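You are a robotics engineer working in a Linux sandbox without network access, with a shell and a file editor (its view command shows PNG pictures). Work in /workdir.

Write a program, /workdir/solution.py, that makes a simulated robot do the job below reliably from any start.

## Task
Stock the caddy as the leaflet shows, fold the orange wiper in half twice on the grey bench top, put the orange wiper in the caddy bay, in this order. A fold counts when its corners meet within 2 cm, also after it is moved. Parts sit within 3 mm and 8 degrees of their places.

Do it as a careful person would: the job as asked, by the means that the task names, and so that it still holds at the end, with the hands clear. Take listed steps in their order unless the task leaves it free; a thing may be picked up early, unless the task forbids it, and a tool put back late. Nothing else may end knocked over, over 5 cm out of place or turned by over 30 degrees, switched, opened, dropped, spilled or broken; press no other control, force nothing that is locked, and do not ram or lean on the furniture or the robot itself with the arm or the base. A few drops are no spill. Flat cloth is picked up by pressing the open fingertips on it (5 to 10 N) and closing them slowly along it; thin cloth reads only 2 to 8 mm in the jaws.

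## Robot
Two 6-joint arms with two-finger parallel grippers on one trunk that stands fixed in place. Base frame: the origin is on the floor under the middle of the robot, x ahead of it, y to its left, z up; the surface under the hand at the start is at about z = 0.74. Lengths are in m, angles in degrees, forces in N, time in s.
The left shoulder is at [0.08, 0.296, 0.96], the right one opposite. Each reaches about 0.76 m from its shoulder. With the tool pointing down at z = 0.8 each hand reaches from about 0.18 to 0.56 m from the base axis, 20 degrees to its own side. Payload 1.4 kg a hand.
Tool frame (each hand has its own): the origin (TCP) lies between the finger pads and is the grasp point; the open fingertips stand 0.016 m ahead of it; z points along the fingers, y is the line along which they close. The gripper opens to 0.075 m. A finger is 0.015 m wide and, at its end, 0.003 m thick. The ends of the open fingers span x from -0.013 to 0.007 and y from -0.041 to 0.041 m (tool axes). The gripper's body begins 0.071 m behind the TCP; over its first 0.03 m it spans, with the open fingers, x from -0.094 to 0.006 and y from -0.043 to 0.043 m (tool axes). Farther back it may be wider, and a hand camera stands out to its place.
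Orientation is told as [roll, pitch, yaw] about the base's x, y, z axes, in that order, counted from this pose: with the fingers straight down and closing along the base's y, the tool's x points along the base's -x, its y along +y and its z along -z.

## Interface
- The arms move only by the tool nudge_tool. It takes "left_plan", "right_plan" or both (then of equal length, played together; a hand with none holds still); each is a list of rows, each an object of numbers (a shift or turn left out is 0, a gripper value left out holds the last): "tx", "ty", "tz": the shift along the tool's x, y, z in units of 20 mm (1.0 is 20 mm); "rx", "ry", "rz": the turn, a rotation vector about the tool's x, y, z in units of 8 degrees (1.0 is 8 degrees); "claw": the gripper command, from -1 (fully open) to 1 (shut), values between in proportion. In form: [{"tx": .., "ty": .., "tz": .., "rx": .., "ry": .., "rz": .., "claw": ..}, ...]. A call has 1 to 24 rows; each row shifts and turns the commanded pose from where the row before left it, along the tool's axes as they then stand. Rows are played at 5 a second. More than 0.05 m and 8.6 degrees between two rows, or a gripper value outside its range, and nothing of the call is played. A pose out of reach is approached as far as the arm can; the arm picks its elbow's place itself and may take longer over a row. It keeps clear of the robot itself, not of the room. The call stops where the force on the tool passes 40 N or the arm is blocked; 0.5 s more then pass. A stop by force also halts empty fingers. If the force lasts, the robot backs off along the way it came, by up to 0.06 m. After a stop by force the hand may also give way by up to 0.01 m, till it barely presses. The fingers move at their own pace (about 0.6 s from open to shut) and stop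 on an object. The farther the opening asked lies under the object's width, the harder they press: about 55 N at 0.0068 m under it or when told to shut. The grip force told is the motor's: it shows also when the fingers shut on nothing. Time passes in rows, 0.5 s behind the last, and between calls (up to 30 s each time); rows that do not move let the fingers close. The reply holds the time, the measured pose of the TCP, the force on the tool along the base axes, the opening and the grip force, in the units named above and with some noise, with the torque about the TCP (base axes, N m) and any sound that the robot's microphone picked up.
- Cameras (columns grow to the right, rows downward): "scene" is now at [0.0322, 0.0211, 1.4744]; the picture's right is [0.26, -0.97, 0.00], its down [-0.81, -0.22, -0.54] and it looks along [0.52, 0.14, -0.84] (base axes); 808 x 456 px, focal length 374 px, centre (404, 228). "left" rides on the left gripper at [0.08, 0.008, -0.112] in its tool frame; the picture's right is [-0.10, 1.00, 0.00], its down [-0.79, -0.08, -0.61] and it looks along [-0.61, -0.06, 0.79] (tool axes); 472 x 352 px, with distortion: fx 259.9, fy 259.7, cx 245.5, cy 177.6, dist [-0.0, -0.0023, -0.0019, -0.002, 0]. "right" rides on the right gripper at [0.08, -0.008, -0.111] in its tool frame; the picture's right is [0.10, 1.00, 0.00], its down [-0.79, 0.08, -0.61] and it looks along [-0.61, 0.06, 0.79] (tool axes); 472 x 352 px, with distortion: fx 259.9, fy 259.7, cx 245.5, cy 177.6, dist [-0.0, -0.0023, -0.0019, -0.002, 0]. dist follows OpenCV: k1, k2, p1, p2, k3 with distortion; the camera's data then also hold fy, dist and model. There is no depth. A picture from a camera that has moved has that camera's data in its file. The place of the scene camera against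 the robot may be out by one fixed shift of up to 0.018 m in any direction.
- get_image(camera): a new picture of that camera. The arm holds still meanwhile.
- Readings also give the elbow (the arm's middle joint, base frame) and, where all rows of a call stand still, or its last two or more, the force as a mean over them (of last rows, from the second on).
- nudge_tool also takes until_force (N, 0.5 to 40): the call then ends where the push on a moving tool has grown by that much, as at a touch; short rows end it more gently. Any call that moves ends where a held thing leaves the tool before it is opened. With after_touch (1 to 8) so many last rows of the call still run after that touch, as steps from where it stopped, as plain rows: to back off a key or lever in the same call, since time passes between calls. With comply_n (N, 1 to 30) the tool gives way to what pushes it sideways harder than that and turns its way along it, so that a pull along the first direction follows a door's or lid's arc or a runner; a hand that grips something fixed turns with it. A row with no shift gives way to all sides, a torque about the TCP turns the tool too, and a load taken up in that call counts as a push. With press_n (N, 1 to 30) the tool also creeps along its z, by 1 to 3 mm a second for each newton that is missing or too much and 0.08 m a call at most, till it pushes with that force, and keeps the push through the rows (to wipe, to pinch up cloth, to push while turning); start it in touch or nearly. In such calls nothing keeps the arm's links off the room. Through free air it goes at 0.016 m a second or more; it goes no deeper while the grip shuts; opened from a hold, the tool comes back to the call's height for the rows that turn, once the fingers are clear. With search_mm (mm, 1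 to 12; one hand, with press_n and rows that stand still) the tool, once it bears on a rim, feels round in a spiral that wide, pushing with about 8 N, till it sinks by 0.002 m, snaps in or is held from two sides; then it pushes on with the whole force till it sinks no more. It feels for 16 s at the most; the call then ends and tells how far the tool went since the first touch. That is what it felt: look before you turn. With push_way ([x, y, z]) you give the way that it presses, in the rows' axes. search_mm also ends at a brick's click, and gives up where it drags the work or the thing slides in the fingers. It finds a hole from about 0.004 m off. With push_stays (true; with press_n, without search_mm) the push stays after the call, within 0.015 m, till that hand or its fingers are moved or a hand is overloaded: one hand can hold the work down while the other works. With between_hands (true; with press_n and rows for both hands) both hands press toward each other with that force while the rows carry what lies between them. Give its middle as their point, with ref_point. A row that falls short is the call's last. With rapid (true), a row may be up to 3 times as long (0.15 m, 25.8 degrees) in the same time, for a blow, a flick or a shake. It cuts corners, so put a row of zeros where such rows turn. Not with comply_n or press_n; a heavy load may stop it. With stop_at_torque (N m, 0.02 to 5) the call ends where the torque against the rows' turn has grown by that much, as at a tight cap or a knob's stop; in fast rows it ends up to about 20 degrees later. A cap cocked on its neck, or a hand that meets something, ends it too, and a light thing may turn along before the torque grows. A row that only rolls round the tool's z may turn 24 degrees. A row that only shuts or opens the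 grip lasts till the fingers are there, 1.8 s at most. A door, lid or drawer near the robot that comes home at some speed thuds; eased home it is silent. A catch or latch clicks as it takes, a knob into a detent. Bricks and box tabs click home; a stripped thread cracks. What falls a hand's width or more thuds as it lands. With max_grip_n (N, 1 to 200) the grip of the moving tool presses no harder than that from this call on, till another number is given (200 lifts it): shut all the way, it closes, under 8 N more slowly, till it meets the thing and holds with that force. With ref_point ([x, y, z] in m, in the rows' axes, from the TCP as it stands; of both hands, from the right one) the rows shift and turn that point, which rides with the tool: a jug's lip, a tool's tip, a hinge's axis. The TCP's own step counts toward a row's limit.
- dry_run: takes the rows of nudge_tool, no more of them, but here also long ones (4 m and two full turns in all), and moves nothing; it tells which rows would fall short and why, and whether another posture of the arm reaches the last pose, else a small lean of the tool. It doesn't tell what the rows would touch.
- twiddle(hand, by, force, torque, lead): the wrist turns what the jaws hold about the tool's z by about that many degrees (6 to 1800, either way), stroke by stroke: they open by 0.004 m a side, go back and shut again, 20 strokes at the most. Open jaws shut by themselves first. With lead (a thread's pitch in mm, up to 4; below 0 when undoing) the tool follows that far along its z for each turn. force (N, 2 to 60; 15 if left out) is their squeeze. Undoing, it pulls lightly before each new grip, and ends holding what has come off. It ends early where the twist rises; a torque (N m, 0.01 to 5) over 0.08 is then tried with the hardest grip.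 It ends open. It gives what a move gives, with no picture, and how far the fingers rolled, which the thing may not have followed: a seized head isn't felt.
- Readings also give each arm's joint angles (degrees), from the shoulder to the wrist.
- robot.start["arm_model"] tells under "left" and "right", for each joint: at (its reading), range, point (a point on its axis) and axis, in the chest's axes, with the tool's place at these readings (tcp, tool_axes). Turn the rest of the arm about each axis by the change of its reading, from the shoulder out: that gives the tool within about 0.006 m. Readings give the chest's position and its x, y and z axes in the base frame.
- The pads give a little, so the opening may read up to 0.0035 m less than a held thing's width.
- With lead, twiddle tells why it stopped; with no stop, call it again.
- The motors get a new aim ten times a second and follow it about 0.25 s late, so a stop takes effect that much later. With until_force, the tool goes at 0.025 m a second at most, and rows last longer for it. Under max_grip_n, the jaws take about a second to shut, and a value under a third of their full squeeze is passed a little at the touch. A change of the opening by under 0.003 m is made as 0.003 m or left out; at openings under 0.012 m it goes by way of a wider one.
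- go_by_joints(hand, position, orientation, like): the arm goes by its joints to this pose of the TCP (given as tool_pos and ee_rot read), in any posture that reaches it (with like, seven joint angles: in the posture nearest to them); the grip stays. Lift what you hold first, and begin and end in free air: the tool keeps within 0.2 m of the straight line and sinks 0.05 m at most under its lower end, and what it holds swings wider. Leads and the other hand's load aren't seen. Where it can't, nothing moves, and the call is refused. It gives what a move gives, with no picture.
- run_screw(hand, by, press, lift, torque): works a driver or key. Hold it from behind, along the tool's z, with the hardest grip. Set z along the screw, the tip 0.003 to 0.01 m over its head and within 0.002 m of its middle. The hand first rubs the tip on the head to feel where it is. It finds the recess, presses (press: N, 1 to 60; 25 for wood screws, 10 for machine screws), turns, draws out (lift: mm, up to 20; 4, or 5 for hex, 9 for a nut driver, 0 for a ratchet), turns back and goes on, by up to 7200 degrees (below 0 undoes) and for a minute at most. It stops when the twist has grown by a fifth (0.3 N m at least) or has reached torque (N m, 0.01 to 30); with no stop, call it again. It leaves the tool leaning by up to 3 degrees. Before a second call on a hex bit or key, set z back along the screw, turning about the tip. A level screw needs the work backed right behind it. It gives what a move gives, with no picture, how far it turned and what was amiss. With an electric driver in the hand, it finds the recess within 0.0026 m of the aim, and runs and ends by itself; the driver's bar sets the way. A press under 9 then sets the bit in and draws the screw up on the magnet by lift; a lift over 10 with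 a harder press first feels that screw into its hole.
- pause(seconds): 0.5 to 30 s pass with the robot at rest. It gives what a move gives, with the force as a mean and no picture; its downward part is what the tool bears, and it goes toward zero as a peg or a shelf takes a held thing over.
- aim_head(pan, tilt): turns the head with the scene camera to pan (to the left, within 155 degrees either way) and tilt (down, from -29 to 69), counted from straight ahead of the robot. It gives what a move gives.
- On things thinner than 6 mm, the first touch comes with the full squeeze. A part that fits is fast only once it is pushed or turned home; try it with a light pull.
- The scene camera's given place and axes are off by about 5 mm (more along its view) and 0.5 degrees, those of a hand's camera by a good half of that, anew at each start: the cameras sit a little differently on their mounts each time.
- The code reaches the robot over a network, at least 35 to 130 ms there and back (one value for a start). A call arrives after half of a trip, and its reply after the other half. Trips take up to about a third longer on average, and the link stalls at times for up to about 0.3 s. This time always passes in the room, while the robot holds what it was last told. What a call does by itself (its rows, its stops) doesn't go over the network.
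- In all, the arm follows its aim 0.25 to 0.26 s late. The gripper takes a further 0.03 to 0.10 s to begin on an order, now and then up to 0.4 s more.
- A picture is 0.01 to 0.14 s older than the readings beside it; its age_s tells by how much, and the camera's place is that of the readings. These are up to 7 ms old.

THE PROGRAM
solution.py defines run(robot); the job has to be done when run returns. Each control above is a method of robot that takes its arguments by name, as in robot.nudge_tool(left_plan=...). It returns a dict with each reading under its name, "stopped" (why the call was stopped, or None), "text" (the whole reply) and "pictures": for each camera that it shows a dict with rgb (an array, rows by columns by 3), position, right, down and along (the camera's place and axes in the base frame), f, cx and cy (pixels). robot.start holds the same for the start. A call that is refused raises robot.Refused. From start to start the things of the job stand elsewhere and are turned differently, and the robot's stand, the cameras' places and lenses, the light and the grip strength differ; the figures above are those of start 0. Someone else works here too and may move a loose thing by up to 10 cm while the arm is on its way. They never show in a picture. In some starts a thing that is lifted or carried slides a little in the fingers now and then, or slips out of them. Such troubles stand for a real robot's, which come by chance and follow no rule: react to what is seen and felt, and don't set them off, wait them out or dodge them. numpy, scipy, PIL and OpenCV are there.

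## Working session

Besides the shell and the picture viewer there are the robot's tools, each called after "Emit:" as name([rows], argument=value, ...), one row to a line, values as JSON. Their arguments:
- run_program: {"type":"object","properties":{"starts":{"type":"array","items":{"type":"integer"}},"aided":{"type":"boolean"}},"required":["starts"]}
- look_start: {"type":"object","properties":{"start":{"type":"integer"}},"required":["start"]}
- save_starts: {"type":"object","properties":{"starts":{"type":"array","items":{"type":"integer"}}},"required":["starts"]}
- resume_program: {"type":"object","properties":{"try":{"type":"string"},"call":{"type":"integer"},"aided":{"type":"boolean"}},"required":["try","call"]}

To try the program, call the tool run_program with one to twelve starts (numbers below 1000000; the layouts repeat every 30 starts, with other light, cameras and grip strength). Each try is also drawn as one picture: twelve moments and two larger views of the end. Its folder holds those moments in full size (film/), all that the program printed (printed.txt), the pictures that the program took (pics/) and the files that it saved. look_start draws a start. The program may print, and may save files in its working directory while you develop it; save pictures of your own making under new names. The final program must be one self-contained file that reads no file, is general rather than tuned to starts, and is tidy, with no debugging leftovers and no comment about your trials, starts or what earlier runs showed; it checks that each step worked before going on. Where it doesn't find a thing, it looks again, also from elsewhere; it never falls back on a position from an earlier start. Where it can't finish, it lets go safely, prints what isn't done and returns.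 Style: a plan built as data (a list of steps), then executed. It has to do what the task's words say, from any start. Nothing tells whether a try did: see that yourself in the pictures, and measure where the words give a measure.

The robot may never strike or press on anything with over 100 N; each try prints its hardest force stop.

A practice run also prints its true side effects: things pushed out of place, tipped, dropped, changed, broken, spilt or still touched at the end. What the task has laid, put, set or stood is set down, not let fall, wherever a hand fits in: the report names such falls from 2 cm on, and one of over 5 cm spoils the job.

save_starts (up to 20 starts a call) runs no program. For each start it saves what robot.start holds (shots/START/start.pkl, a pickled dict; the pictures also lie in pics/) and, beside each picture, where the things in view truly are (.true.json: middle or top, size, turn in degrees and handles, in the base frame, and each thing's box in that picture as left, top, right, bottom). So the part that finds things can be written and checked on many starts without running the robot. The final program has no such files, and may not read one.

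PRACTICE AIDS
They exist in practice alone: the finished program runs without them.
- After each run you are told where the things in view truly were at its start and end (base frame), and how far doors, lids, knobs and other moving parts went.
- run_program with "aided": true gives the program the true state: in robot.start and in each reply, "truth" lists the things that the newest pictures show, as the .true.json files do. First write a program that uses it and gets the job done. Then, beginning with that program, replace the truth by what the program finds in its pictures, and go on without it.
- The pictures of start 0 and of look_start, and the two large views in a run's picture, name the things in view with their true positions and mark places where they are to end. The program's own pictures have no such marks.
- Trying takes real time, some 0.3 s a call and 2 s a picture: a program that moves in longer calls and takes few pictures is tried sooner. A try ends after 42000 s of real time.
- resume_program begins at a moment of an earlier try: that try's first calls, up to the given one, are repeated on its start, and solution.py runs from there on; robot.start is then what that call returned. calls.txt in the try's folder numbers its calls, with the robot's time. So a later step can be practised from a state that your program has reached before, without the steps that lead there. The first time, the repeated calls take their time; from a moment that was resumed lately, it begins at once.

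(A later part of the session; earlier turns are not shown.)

View /workdir/view/v.png

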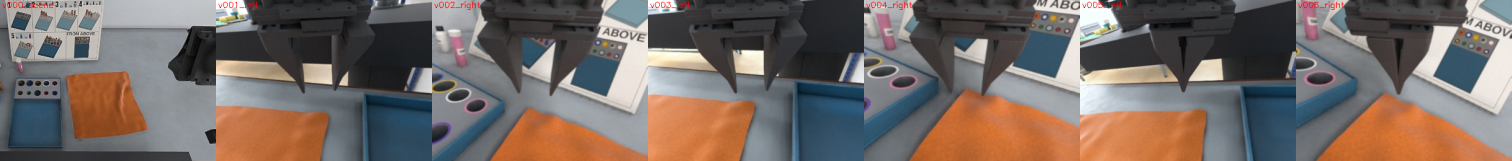

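```bash
cd /workdir/dev; cut -c1-330 ../runs/039_start25/moves.txt | sed -n 3,14p
```

```text
c4 t193.7 left at [ 0.2407 -0.1013  0.8141] off [1.9 2.2 4.6] [-0.04 -0.89  0.39  0.36  0.83 -0.63] F [-1.   2.1  0. ] open 0.0365 {} None []
c4 t193.7 right at [ 0.5037 -0.0858  0.8104] off [-0.6  0.6  1. ] [ 0.23 -0.24  0.23 -0.12  0.38 -0.03] F [ 1.4  0.  -0.2] open 0.0365 {} None []
c7 t195.4 left at [ 0.2354 -0.097   0.7853] off [ 2.7  7.4 17.1] [-0.5  -2.09 -0.55  3.78  0.7  -0.53] F [-0.6  0.8  0.2] open 0.0365 {} None ["left hand out of reach, approached as far as the arm can: row 3 (row 3: the arm would meet the robot's body; short by 0.018 m and 0.0 degrees)"]
c7 t195.4 right at [ 0.5051 -0.08    0.7698] off [-0.  -0.4  1.5] [-0.04 -0.4   0.46 -0.32 -0.07 -0.28] F [ 0.3 -0.4  1.2] open 0.0365 {} None ["left hand out of reach, approached as far as the arm can: row 3 (row 3: the arm would meet the robot's body; short by 0.018 m and 0.0 degrees)"]
c8 t196.2 left at [ 0.2353 -0.097   0.7853] off [ 2.6  7.4 17.1] [-0.49 -2.1  -0.53  3.76  0.7  -0.52] F [0.8 1.2 0.4] open 0.0365 {} None ["left hand out of reach, approached as far as the arm can: row 1 (row 1: the arm would meet the robot's body; short by 0.012 m and 1.0 degrees)"]
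c9 t197.0 left at [ 0.2353 -0.097   0.7852] off [ 2.6  7.4 17. ] [-0.49 -2.09 -0.52  3.75  0.7  -0.52] F [-0.3 -0.3  1. ] open 0.0365 {} None ["left hand out of reach, approached as far as the arm can: row 1 (row 1: the arm would meet the robot's body; short by 0.011 m and 1.0 degrees)"]
c10 t197.8 left at [ 0.2331 -0.098   0.7851] off [ 2.6  7.5 26. ] [-0.5  -3.15 -0.9   5.18  0.7  -0.54] F [0.9 0.7 0. ] open 0.0365 {} None ["left hand out of reach, approached as far as the arm can: row 1 (row 1: the arm would meet the robot's body; short by 0.021 m and 1.0 degrees)"]
c10 t197.8 right at [ 0.5066 -0.0788  0.765 ] off [1.5 0.8 5.6] [ 0.05 -0.26 -0.93  1.2   0.24  0.28] F [ 0.4 -0.1  1. ] open 0.0365 {} None ["left hand out of reach, approached as far as the arm can: row 1 (row 1: the arm would meet the robot's body; short by 0.021 m and 1.0 degrees)"]
c13 t201.4 left at [ 0.242  -0.1124  0.8131] off [ 3.7  6.  28.7] [-0.54 -3.09 -2.3   6.61  0.65 -0.49] F [-0.58  0.91  0.16] open 0.0 {} None []
c13 t201.4 right at [ 0.516  -0.0877  0.7745] off [ 5.9  3.1 10.3] [-0.11 -0.61 -1.25  0.71 -0.2   0.09] F [ 0.37  0.24 -0.13] open 0.0 {} None []
c16 t203.1 left at [ 0.2508 -0.1168  0.8772] off [ 9.1 -4.2 38.6] [-0.75 -2.66 -4.7   5.82  0.07 -1.02] F [-0.1  0.3 -0.3] open 0.0 {} None []
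c16 t203.1 right at [ 0.5325 -0.0803  0.8251] off [16.3  6.9 26.8] [-0.1  -1.8  -1.94 -0.66  0.5  -0.09] F [ 0.5 -0.1 -0.3] open 0.0 {} None []
```

```bash
cd /workdir/dev; python3 - <<'E'
s=open('src/10_arm.py').read()
s=s.replace('''            if reply["stopped"]:
                break
        self.take(reply, {hand: [aim for aim, _, _ in each] for hand, each in steps.items() if not reply["stopped"]})''','''            stopped = reply["stopped"] or ("out of reach" if "out of reach" in reply["text"] else None)
            if stopped:
                break
        self.take(reply, {hand: [aim for aim, _, _ in each] for hand, each in steps.items() if not stopped})''')
s=s.replace('''            if reply["stopped"]:
                arm.rebase(''','''            if stopped:
                arm.rebase(''').replace('''        return reply["stopped"]

    def glide''','''        return stopped

    def glide''')
open('src/10_arm.py','w').write(s)
s=open('src/40_room.py').read()
s=s.replace("TRUNK = (-0.3, -0.44, 0.84), (0.145, 0.44, 0.93)","TRUNK = (-0.3, -0.44, 0.825), (0.16, 0.44, 0.94)")
s=s.replace('''    if stopped or max(gap(rig.arms[hand].pose, track[-1])[0] for hand, track in tracks.items()) > 0.04:
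        raise Trouble(f"a move was cut short ({stopped or 'out of reach'})")''','''    if stopped or max(gap(rig.arms[hand].pose, track[-1])[0] for hand, track in tracks.items()) > 0.03:
        raise Trouble(f"a move was cut short ({stopped or 'out of reach'})")''')
open('src/40_room.py','w').write(s)
s=open('src/62_handling.py').read()
s=s.replace('''def release(''','''def raise_wiper(rig, room, tops, axes):
    """Lift the held cloth off the bench and bring the fingertips to their tops."""
    starts = tips(rig, tops)
    first, last = (np.mean(list(each.values()), 0) for each in (starts, tops))
    shares = line(0, 1, 8)
    middles = first + (last - first) * np.c_[shares**2, shares**2, np.minimum(1.3 * shares, 1)]
    tracks = {}
    for hand in tops:
        out, goal = starts[hand] - first, tops[hand] - last
        turns = heading_of(out) + wrapped(heading_of(goal) - heading_of(out)) * np.clip(2 * shares - 1, 0, 1)
        tracks[hand] = middles + level(turns) * line(np.linalg.norm(out), np.linalg.norm(goal), 8)[:, None]
    lead_wiper(rig, room, tracks, axes, step=0.03, rest=2)


def stretch(rig, longest):
    """Move the right hand away from the left until the cloth is taut; returns how far apart they are."""
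    left, right = rig.arms["left"], rig.arms["right"]
    way = unit(np.subtract(*tips(rig).values()))
    for _ in range(12):
        span = np.linalg.norm(np.subtract(*tips(rig).values()))
        dbg('span', round(span, 4), round((right.force - left.force) @ way, 1))  #dbg
        if (right.force - left.force) @ way > 3.5 or span > longest:
            break
        rig.shift({"right": -0.012 * way}, step=0.006, rest=2)
    return span


def lay_wiper(rig, room, lasts, axes, toward, length, drag, taut=None):
    """Let the held cloth hang free, then draw it toward a heading while it sinks onto the bench."""
    rise = (length + 0.015) * UP - (length + drag) * level(toward)
    raise_wiper(rig, room, {hand: last + rise for hand, last in lasts.items()}, axes)
    if taut:
        lasts = {**lasts, "right": lasts["left"] + unit(lasts["right"] - lasts["left"]) * stretch(rig, taut)}
    rig.look('scene'); W('hanging')  #dbg
    lead_wiper(rig, room, {hand: [*line(last + rise, last + 0.015 * UP + 0.015 * level(toward + 180), 7), last]
                           for hand, last in lasts.items()}, axes)


def release(''')
open('src/62_handling.py','w').write(s)
E
cat > c16.py <<'E'
def flatten(rig,room,o):
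    cx,cy=room.caddy[:2,3]; x0=max(room.front+0.03,0.285); y1=cy-0.165
    cs={h:o.corner_near(o.farthest(45*SIDE[h])) for h in SIDE}
    holds=choose_holds(room,{h:[p for w in c.ways for p in clips_at(c,w,1)] for h,c in cs.items()})
    hover_over(rig,room,holds,0.03); close_on(rig,holds)
    lay_wiper(rig,room,{'left':np.array([x0+0.02,y1-0.022,0.747]),'right':np.array([x0+0.02,y1-0.26,0.747])},{h:k.axes for h,k in holds.items()},180,0.275,0.05,0.29)
    [rig.look(h) for h in SIDE]; release(rig,room,{h:level(180-40*SIDE[h]) for h in SIDE}); park(rig,room)
def run(robot):
    rig,caddy=dev_setup(robot,park=False); room=dev_room(caddy); cx,cy=caddy[:2,3]; room.parts={}
    travel(rig,room,{k:park_pose(k) for k in SIDE},opening=0.04)
    o=survey(rig,'flat0'); flatten(rig,room,o)
    o=survey(rig,'flat'); fold_over(rig,room,o,-90,1,{'left':-1,'right':1})
    o=survey(rig,'strip'); fold_over(rig,room,o,0,2,{'left':1,'right':-1})
    o=survey(rig,'square')
E
python3 build.py c16.py 25; python3 f2.py 2>&1 | sed 's/np.float64//g; s/array//g' | cut -c1-200 | sed -n 6,10p
```

```text
---- 0.348 0.055
chosen [((5.2), -170, -5, ([ 0.2909, -0.1193])), ((2.6), 0, 40, ([ 0.561, -0.119]))]
rows 106 worst spare,clear,gap [0.013  0.0157 0.0398]
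chosen [((2.0), -90, 35, ([ 0.289, -0.134])), ((3.7), 90, 40, ([ 0.289, -0.251]))]
rows 95 worst spare,clear,gap [0.0826 0.0166 0.046 ]
```

Emit:
resume_program(try="025_start25", call=95, aided=true)

```text
start 25: the program ran to its end; ended at 200 s after 12 calls; force stops 0; side effects: press wiper is still touched; picture: runs/040_start25/film.png
truly, at the start (base frame, m): oil bottle middle [0.507, 0.265, 0.784], turned -85.0 degrees; spirit bottle middle [0.41, 0.229, 0.778], turned -69.0 degrees; grease pot middle [0.462, 0.385, 0.764], turned 4.0 degrees; polish bottle middle [0.58, 0.252, 0.774], turned -128.0 degrees; swab tube middle [0.555, 0.142, 0.78], turned 46.0 degrees; brass brush middle [0.453, 0.217, 0.781], turned -90.0 degrees; go gauge middle [0.301, 0.254, 0.773], turned -85.0 degrees; loupe middle [0.197, 0.29, 0.761], turned 62.0 degrees; no-go gauge middle [0.254, 0.328, 0.773], turned -67.0 degrees; bristle brush middle [0.225, 0.215, 0.781], turned -93.0 degrees; orange wiper middle [0.373, -0.197, 0.763], its own corners [[0.375, -0.222, 0.741], [0.304, -0.263, 0.741], [0.411, -0.177, 0.748], [0.425, -0.092, 0.741]], 23% lying open; grey bench top top [0.498, -0.16, 0.74], turned -90.0 degrees; caddy bay top [0.298, 0.055, 0.744], turned -90.0 degrees; care caddy middle [0.348, 0.055, 0.752], turned -90.0 degrees; leaflet middle [0.707, -0.02, 0.873], turned -88.0 degrees
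truly, at the end (base frame, m): grease pot middle [0.462, 0.385, 0.764], turned 4.0 degrees; loupe middle [0.197, 0.29, 0.761], turned 62.0 degrees; bristle brush middle [0.225, 0.215, 0.781], turned -93.0 degrees; orange wiper middle [0.393, -0.228, 0.744], its own corners [[0.232, -0.096, 0.744], [0.524, -0.083, 0.767], [0.544, -0.358, 0.759], [0.271, -0.386, 0.741]], 95% lying open; grey bench top top [0.498, -0.16, 0.74], turned -90.0 degrees; caddy bay top [0.298, 0.055, 0.744], turned -90.0 degrees; care caddy middle [0.348, 0.055, 0.752], turned -90.0 degrees; leaflet middle [0.707, -0.02, 0.873], turned -88.0 degrees
```

```bash
cd /workdir/dev; ./L.sh 040_start25 8 0.6
```

```text
[c2 t185.1] flat0 0.0848 [([0.268, -0.387], 97, [0.2, 0.22], 0.003), ([0.547, -0.365], 86, [0.284, 0.156], 0.004), ([0.522, -0.074], 96, [0.292, 0.292], 0.002), ([0.231, -0.095], 89, [0.248, 0.292], 0.004)]
[c2 t185.1] wiper flat0 [[0.233, -0.096, 0.744], [0.525, -0.072, 0.743], [0.549, -0.362, 0.741], [0.271, -0.386, 0.741]] 0.96 0.758 sides [0.292 0.293 0.291 0.279]
[c2 t185.1] flat0 fold1 err [0.2925 0.291 ] all 0.4131
[c2 t185.1] chosen [((2.3), 4, 35, ([ 0.5086, -0.084 ])), ((0.6), 1, 20, ([ 0.5327, -0.3559]))]
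[c6 t194.9] touch {'left': (([-0.2,  0.8,  0.1]), ([-1.1, -0.2,  6.1])), 'right': (([-1.1,  1.5, -2.4]), ([0.7, 0.2, 5.7]))}
[c9 t198.2] closed {'left': (([-1.3,  9.6, -0.5]), 0.0019), 'right': (([-0.6, -4.4, -1.8]), 0.0008)}
[c11 t198.2] wiper closed [[0.232, -0.096, 0.744], [0.527, -0.086, 0.752], [0.549, -0.343, 0.741], [0.271, -0.386, 0.741]] 0.94 0.758 sides [0.293 0.295 0.258 0.281]
[c12 t199.6] Traceback (most recent call last):
  File "solution.py", line 1699, in run
    try: _run(Rec(robot))
         ~~~~^^^^^^^^^^^^
  File "solution.py", line 1692, in run
    o=survey(rig,'flat0'); flatten(rig,room,o)
                           ~~~~~~~^^^^^^^^^^^^
  File "solution.py", line 1686, in flatten
    hover_over(rig,room,holds,0.03); close_on(rig,holds)
                                     ~~~~~~~~^^^^^^^^^^^
  File "solution.py", line 1478, in close_on
    raise Trouble("the fingers did not catch the wiper")
<run_path>.Trouble: the fingers did not catch the wiper
```

View /workdir/view/v.png

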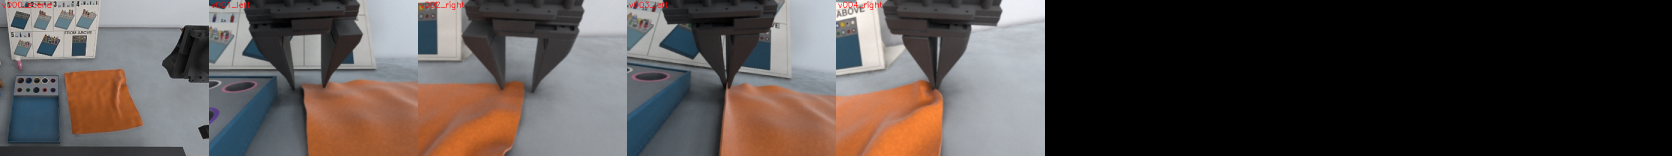

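```bash
cd /workdir/dev; cat > crop.py <<'E'
from lib import *
import sys,glob
run=sys.argv[1]; ims=[]; S=float(sys.argv[3]) if len(sys.argv)>3 else 2; cols=int(sys.argv[4]) if len(sys.argv)>4 else 4
for n in sys.argv[2].split(','):
    v=load_view(glob.glob(f'../runs/{run}/v{int(n):03d}_*.pkl')[0]); im=v.rgb[::-1,::-1] if v.cam!='scene' else v.rgb
    im=im[110:290,120:340] if v.cam!='scene' else cv2.resize(im[150:420,330:660],(220,180),interpolation=cv2.INTER_AREA)
    im=cv2.resize(np.ascontiguousarray(im),None,fx=S,fy=S,interpolation=cv2.INTER_CUBIC); im=np.clip(im*1.25,0,255).astype(np.uint8)[...,::-1].copy(); cv2.putText(im,n,(2,14),0,0.5,(0,255,0)); ims.append(im)
while len(ims)%cols: ims.append(ims[0]*0)
cv2.imwrite('../view/v.png',np.vstack([np.hstack(ims[i:i+cols]) for i in range(0,len(ims),cols)]))
E
python3 crop.py 040_start25 1,2,3,4 1.6; cut -c1-200 ../runs/040_start25/moves.txt | tail -6
```

```text
c6 t194.9 left at [ 0.5049 -0.0824  0.7592] off [0.3 1.4 0.1] [-0.11 -0.41  0.84 -0.59 -0.02 -0.37] F [-1.1 -0.2  6.1] open 0.0365 {} None []
c6 t194.9 right at [ 0.5327 -0.3555  0.757 ] off [-1.   1.8 -2.4] [ 0.18  0.12  0.41 -0.44 -0.09 -0.26] F [0.7 0.2 5.7] open 0.0362 {} None []
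c9 t198.2 left at [ 0.5049 -0.0892  0.7582] off [-1.4  9.  -0.4] [-0.14 -0.64  0.95  0.89  1.33 -0.91] F [-1.95  2.49  6.18] open 0.0019 {} None []
c9 t198.2 right at [ 0.5331 -0.3461  0.7573] off [-0.8 -6.7  0.8] [-0.35 -0.27  0.1   0.12  1.28 -0.31] F [-0.55 -1.45  5.75] open 0.0008 {} None []
c12 t199.6 left at [ 0.5052 -0.0849  0.775 ] off [ 0.2  4.2 -8.2] [-0.25  0.42  1.   -1.09  0.2  -0.28] F [ 0.5 -0.1 -0.1] open 0.0019 {} None []
c12 t199.6 right at [ 0.5338 -0.3483  0.7803] off [ 0.7 -2.4 -1.9] [-0.28  0.38 -0.2  -0.21 -0.14 -0.36] F [-0.4 -0.3 -0.4] open 0.0008 {} None []
```

View /workdir/view/v.png

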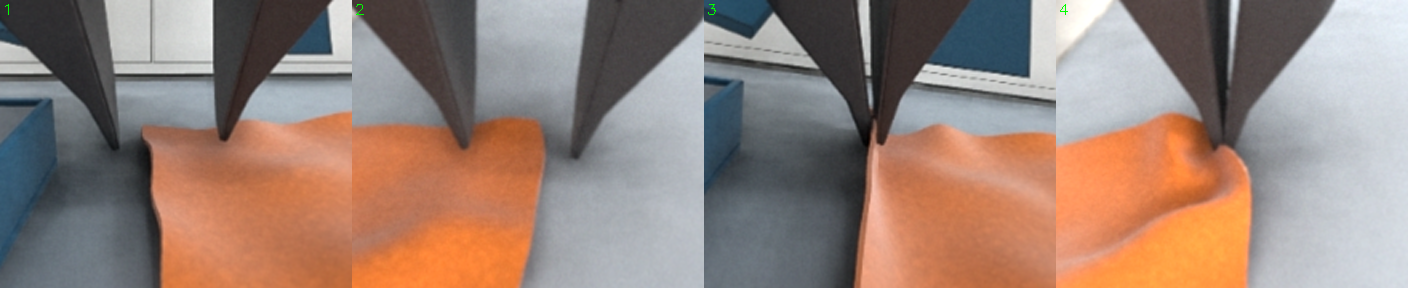

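```bash
cd /workdir/dev; python3 - <<'E'
s=open('src/62_handling.py').read()
s=s.replace("PLY = 0.0018","PLY = 0.002").replace("(stack + 0.0006) / max","(stack - 0.0008) / max")
s=s.replace("/ 75) ** 4)\n             for heading","/ 70) ** 4)\n             for heading")
open('src/62_handling.py','w').write(s)
s=open('src/66_folding.py').read()
s=s.replace("pin = corner.point + along * CLIP_ASIDE + way * CLIP_INSET","pin = corner.point + along * CLIP_ASIDE + way * (CLIP_INSET if plies else PINCH_OPENING + 0.006)")
open('src/66_folding.py','w').write(s)
s=open('c16.py').read()
s=s.replace("clips_at(c,w,1)","clips_at(c,w,0)").replace("max(room.front+0.03,0.285)","max(room.front+0.03,0.30)").replace("y1-0.022","y1-0.04").replace("y1-0.26","y1-0.25").replace("x0+0.02","x0+0.014").replace("180-40*SIDE[h]","180-65*SIDE[h]")
open('c16.py','w').write(s)
s=open('dbg.py').read()
s=s.replace("cx+(0.26 if cx<0.37 else 0.235)","cx+(0.27 if cx<0.37 else 0.235)")
open('dbg.py','w').write(s)
E
sed -i 's/(.348,.055,.235,-.085),(.348,.055,.28,-.11),/(.348,.055,.30,-.11),/' f2.py; python3 build.py c16.py 25; python3 f2.py 2>&1 | sed 's/np.float64//g; s/array//g' | cut -c1-200 | sed -n 1,5p
```

```text
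---- 0.348 0.055
chosen [((4.3), -20, 30, ([ 0.3202, -0.1201])), ((3.2), 0, 45, ([ 0.581, -0.119]))]
rows 87 worst spare,clear,gap [0.0389 0.0135 0.0469]
chosen [((2.0), -90, 35, ([ 0.309, -0.134])), ((4.2), 90, 40, ([ 0.309, -0.251]))]
rows 90 worst spare,clear,gap [0.0199 0.0176 0.046 ]
```

Emit:
resume_program(try="025_start25", call=95, aided=true)

```text
start 25: the program ran to its end; ended at 251 s after 49 calls; force stops 0; side effects: press wiper is still touched; picture: runs/041_start25/film.png
truly, at the start (base frame, m): oil bottle middle [0.507, 0.265, 0.784], turned -85.0 degrees; spirit bottle middle [0.41, 0.229, 0.778], turned -69.0 degrees; grease pot middle [0.462, 0.385, 0.764], turned 4.0 degrees; polish bottle middle [0.58, 0.252, 0.774], turned -128.0 degrees; swab tube middle [0.555, 0.142, 0.78], turned 46.0 degrees; brass brush middle [0.453, 0.217, 0.781], turned -90.0 degrees; go gauge middle [0.301, 0.254, 0.773], turned -85.0 degrees; loupe middle [0.197, 0.29, 0.761], turned 62.0 degrees; no-go gauge middle [0.254, 0.328, 0.773], turned -67.0 degrees; bristle brush middle [0.225, 0.215, 0.781], turned -93.0 degrees; orange wiper middle [0.373, -0.197, 0.763], its own corners [[0.375, -0.222, 0.741], [0.304, -0.263, 0.741], [0.411, -0.177, 0.748], [0.425, -0.092, 0.741]], 23% lying open; grey bench top top [0.498, -0.16, 0.74], turned -90.0 degrees; caddy bay top [0.298, 0.055, 0.744], turned -90.0 degrees; care caddy middle [0.348, 0.055, 0.752], turned -90.0 degrees; leaflet middle [0.707, -0.02, 0.873], turned -88.0 degrees
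truly, at the end (base frame, m): oil bottle middle [0.507, 0.265, 0.784], turned -85.0 degrees; spirit bottle middle [0.41, 0.229, 0.778], turned -69.0 degrees; grease pot middle [0.462, 0.385, 0.764], turned 4.0 degrees; polish bottle middle [0.58, 0.252, 0.774], turned -128.0 degrees; swab tube middle [0.555, 0.142, 0.78], turned 46.0 degrees; brass brush middle [0.453, 0.217, 0.781], turned -90.0 degrees; no-go gauge middle [0.254, 0.328, 0.773], turned -67.0 degrees; orange wiper middle [0.407, -0.216, 0.752], its own corners [[0.545, -0.221, 0.788], [0.338, -0.225, 0.801], [0.334, -0.291, 0.746], [0.538, -0.301, 0.742]], 45% lying open; grey bench top top [0.498, -0.16, 0.74], turned -90.0 degrees; leaflet middle [0.707, -0.02, 0.873], turned -88.0 degrees; care caddy middle [0.348, 0.055, 0.752], turned -90.0 degrees
```

```bash
cd /workdir/dev; ./L.sh 041_start25 8 0.6
```

```text
[c2 t185.1] flat0 0.0848 [([0.268, -0.387], 97, [0.2, 0.216], 0.003), ([0.547, -0.365], 86, [0.284, 0.156], 0.004), ([0.522, -0.074], 96, [0.292, 0.292], 0.002), ([0.231, -0.095], 89, [0.248, 0.292], 0.004)]
[c2 t185.1] wiper flat0 [[0.233, -0.096, 0.744], [0.525, -0.072, 0.743], [0.549, -0.362, 0.741], [0.271, -0.386, 0.741]] 0.96 0.758 sides [0.292 0.293 0.291 0.279]
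[c2 t185.1] flat0 fold1 err [0.2925 0.291 ] all 0.4131
[c2 t185.1] chosen [((2.0), -80, 35, ([ 0.5008, -0.092 ])), ((0.6), 1, 20, ([ 0.5325, -0.3409]))]
[c7 t196.2] touch {'left': (([ 0.6,  2.4, -1.1]), ([-2. ,  1.9,  7.4])), 'right': (([-3.1,  2.2, -2.9]), ([ 1.3, -0.9, 10.8]))}
[c11 t202.2] closed {'left': (([-0.5, -2.7,  6.3]), 0.0022), 'right': (([-0.5,  6.1,  0. ]), 0.0022)}
[c13 t202.2] wiper closed [[0.249, -0.084, 0.743], [0.511, -0.081, 0.746], [0.552, -0.349, 0.741], [0.268, -0.378, 0.741]] 0.93 0.765 sides [0.295 0.262 0.271 0.285]
[c14 t204.0] track left 9 448.5
[c15 t208.8] span 0.2105 0.2
[c16 t210.3] span 0.2228 0.8
[c17 t211.9] span 0.2355 1.4
[c18 t213.5] span 0.2399 2.5
[c19 t215.1] span 0.2443 3.5
[c20 t215.1] wiper hanging [[0.597, -0.132, 0.801], [0.641, -0.139, 1.044], [0.661, -0.393, 1.05], [0.609, -0.418, 0.8]] 0.16 1.073 sides [0.286 0.247 0.255 0.257]
[c29 t229.9] flat 0.071 [([0.285, -0.426], 76, [0.252, 0.14], 0.009), ([0.542, -0.437], 97, [0.24, 0.248], 0.004), ([0.554, -0.145], 89, [0.236, 0.28], 0.005), ([0.315, -0.15], 102, [0.12, 0.236], 0.004)]
[c29 t229.9] wiper flat [[0.555, -0.144, 0.741], [0.347, -0.159, 0.743], [0.335, -0.42, 0.748], [0.542, -0.437, 0.742]] 0.83 0.763 sides [0.293 0.209 0.261 0.208]
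[c29 t229.9] flat fold1 err [0.2085 0.2078] all 0.353
[c29 t229.9] chosen [((6.1), -18, 45, ([ 0.3354, -0.1592])), ((1.7), 12, 25, ([ 0.5369, -0.1549]))]
[c32 t236.0] corners {'left': (([ 0.3148, -0.15  ]), ([ 0.3274, -0.1494])), 'right': (([ 0.5537, -0.1449]), ([ 0.5565, -0.1409]))}
[c36 t241.2] touch {'left': (([ 0.3, -1.9, -0.3]), ([-1.3,  2.5,  5.6])), 'right': (([-1.4,  0.2, -2.5]), ([-1. , -0.7,  6. ]))}
[c39 t244.6] closed {'left': (([-3.9, -4.7, -0.1]), 0.0024), 'right': (([-0.5, -0.6, -2.1]), 0.0019)}
[c41 t244.6] wiper closed [[0.553, -0.163, 0.751], [0.344, -0.178, 0.754], [0.336, -0.421, 0.745], [0.543, -0.435, 0.743]] 0.76 0.763 sides [0.272 0.21  0.243 0.207]
[c46 t248.6] wiper top [[0.543, -0.147, 0.932], [0.337, -0.152, 0.937], [0.334, -0.292, 0.748], [0.538, -0.302, 0.743]] 0.46 0.945 sides [0.244 0.206 0.235 0.204]
[c47 t251.1] wiper hover [[0.545, -0.221, 0.788], [0.338, -0.225, 0.8], [0.334, -0.291, 0.746], [0.538, -0.301, 0.742]] 0.45 0.808 sides [0.093 0.207 0.085 0.204]
[c48 t251.1] target left [ 0.2915 -0.3009] 0.15 [ 0.0113 -0.031   0.    ]
[c49 t251.1] Traceback (most recent call last):
  File "solution.py", line 1699, in run
    try: _run(Rec(robot))
         ~~~~^^^^^^^^^^^^
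  File "solution.py", line 1693, in run
    o=survey(rig,'flat'); fold_over(rig,room,o,-90,1,{'left':-1,'right':1})
                          ~~~~~~~~~^^^^^^^^^^^^^^^^^^^^^^^^^^^^^^^^^^^^^^^^
  File "solution.py", line 1603, in fold_over
    target = Outline(rig.look(hand)).corner_near(corner.point + 0.155 * way)
  File "solution.py", line 1359, in corner_near
    raise Trouble("a corner of the wiper is not where it was")
<run_path>.Trouble: a corner of the wiper is not where it was
```

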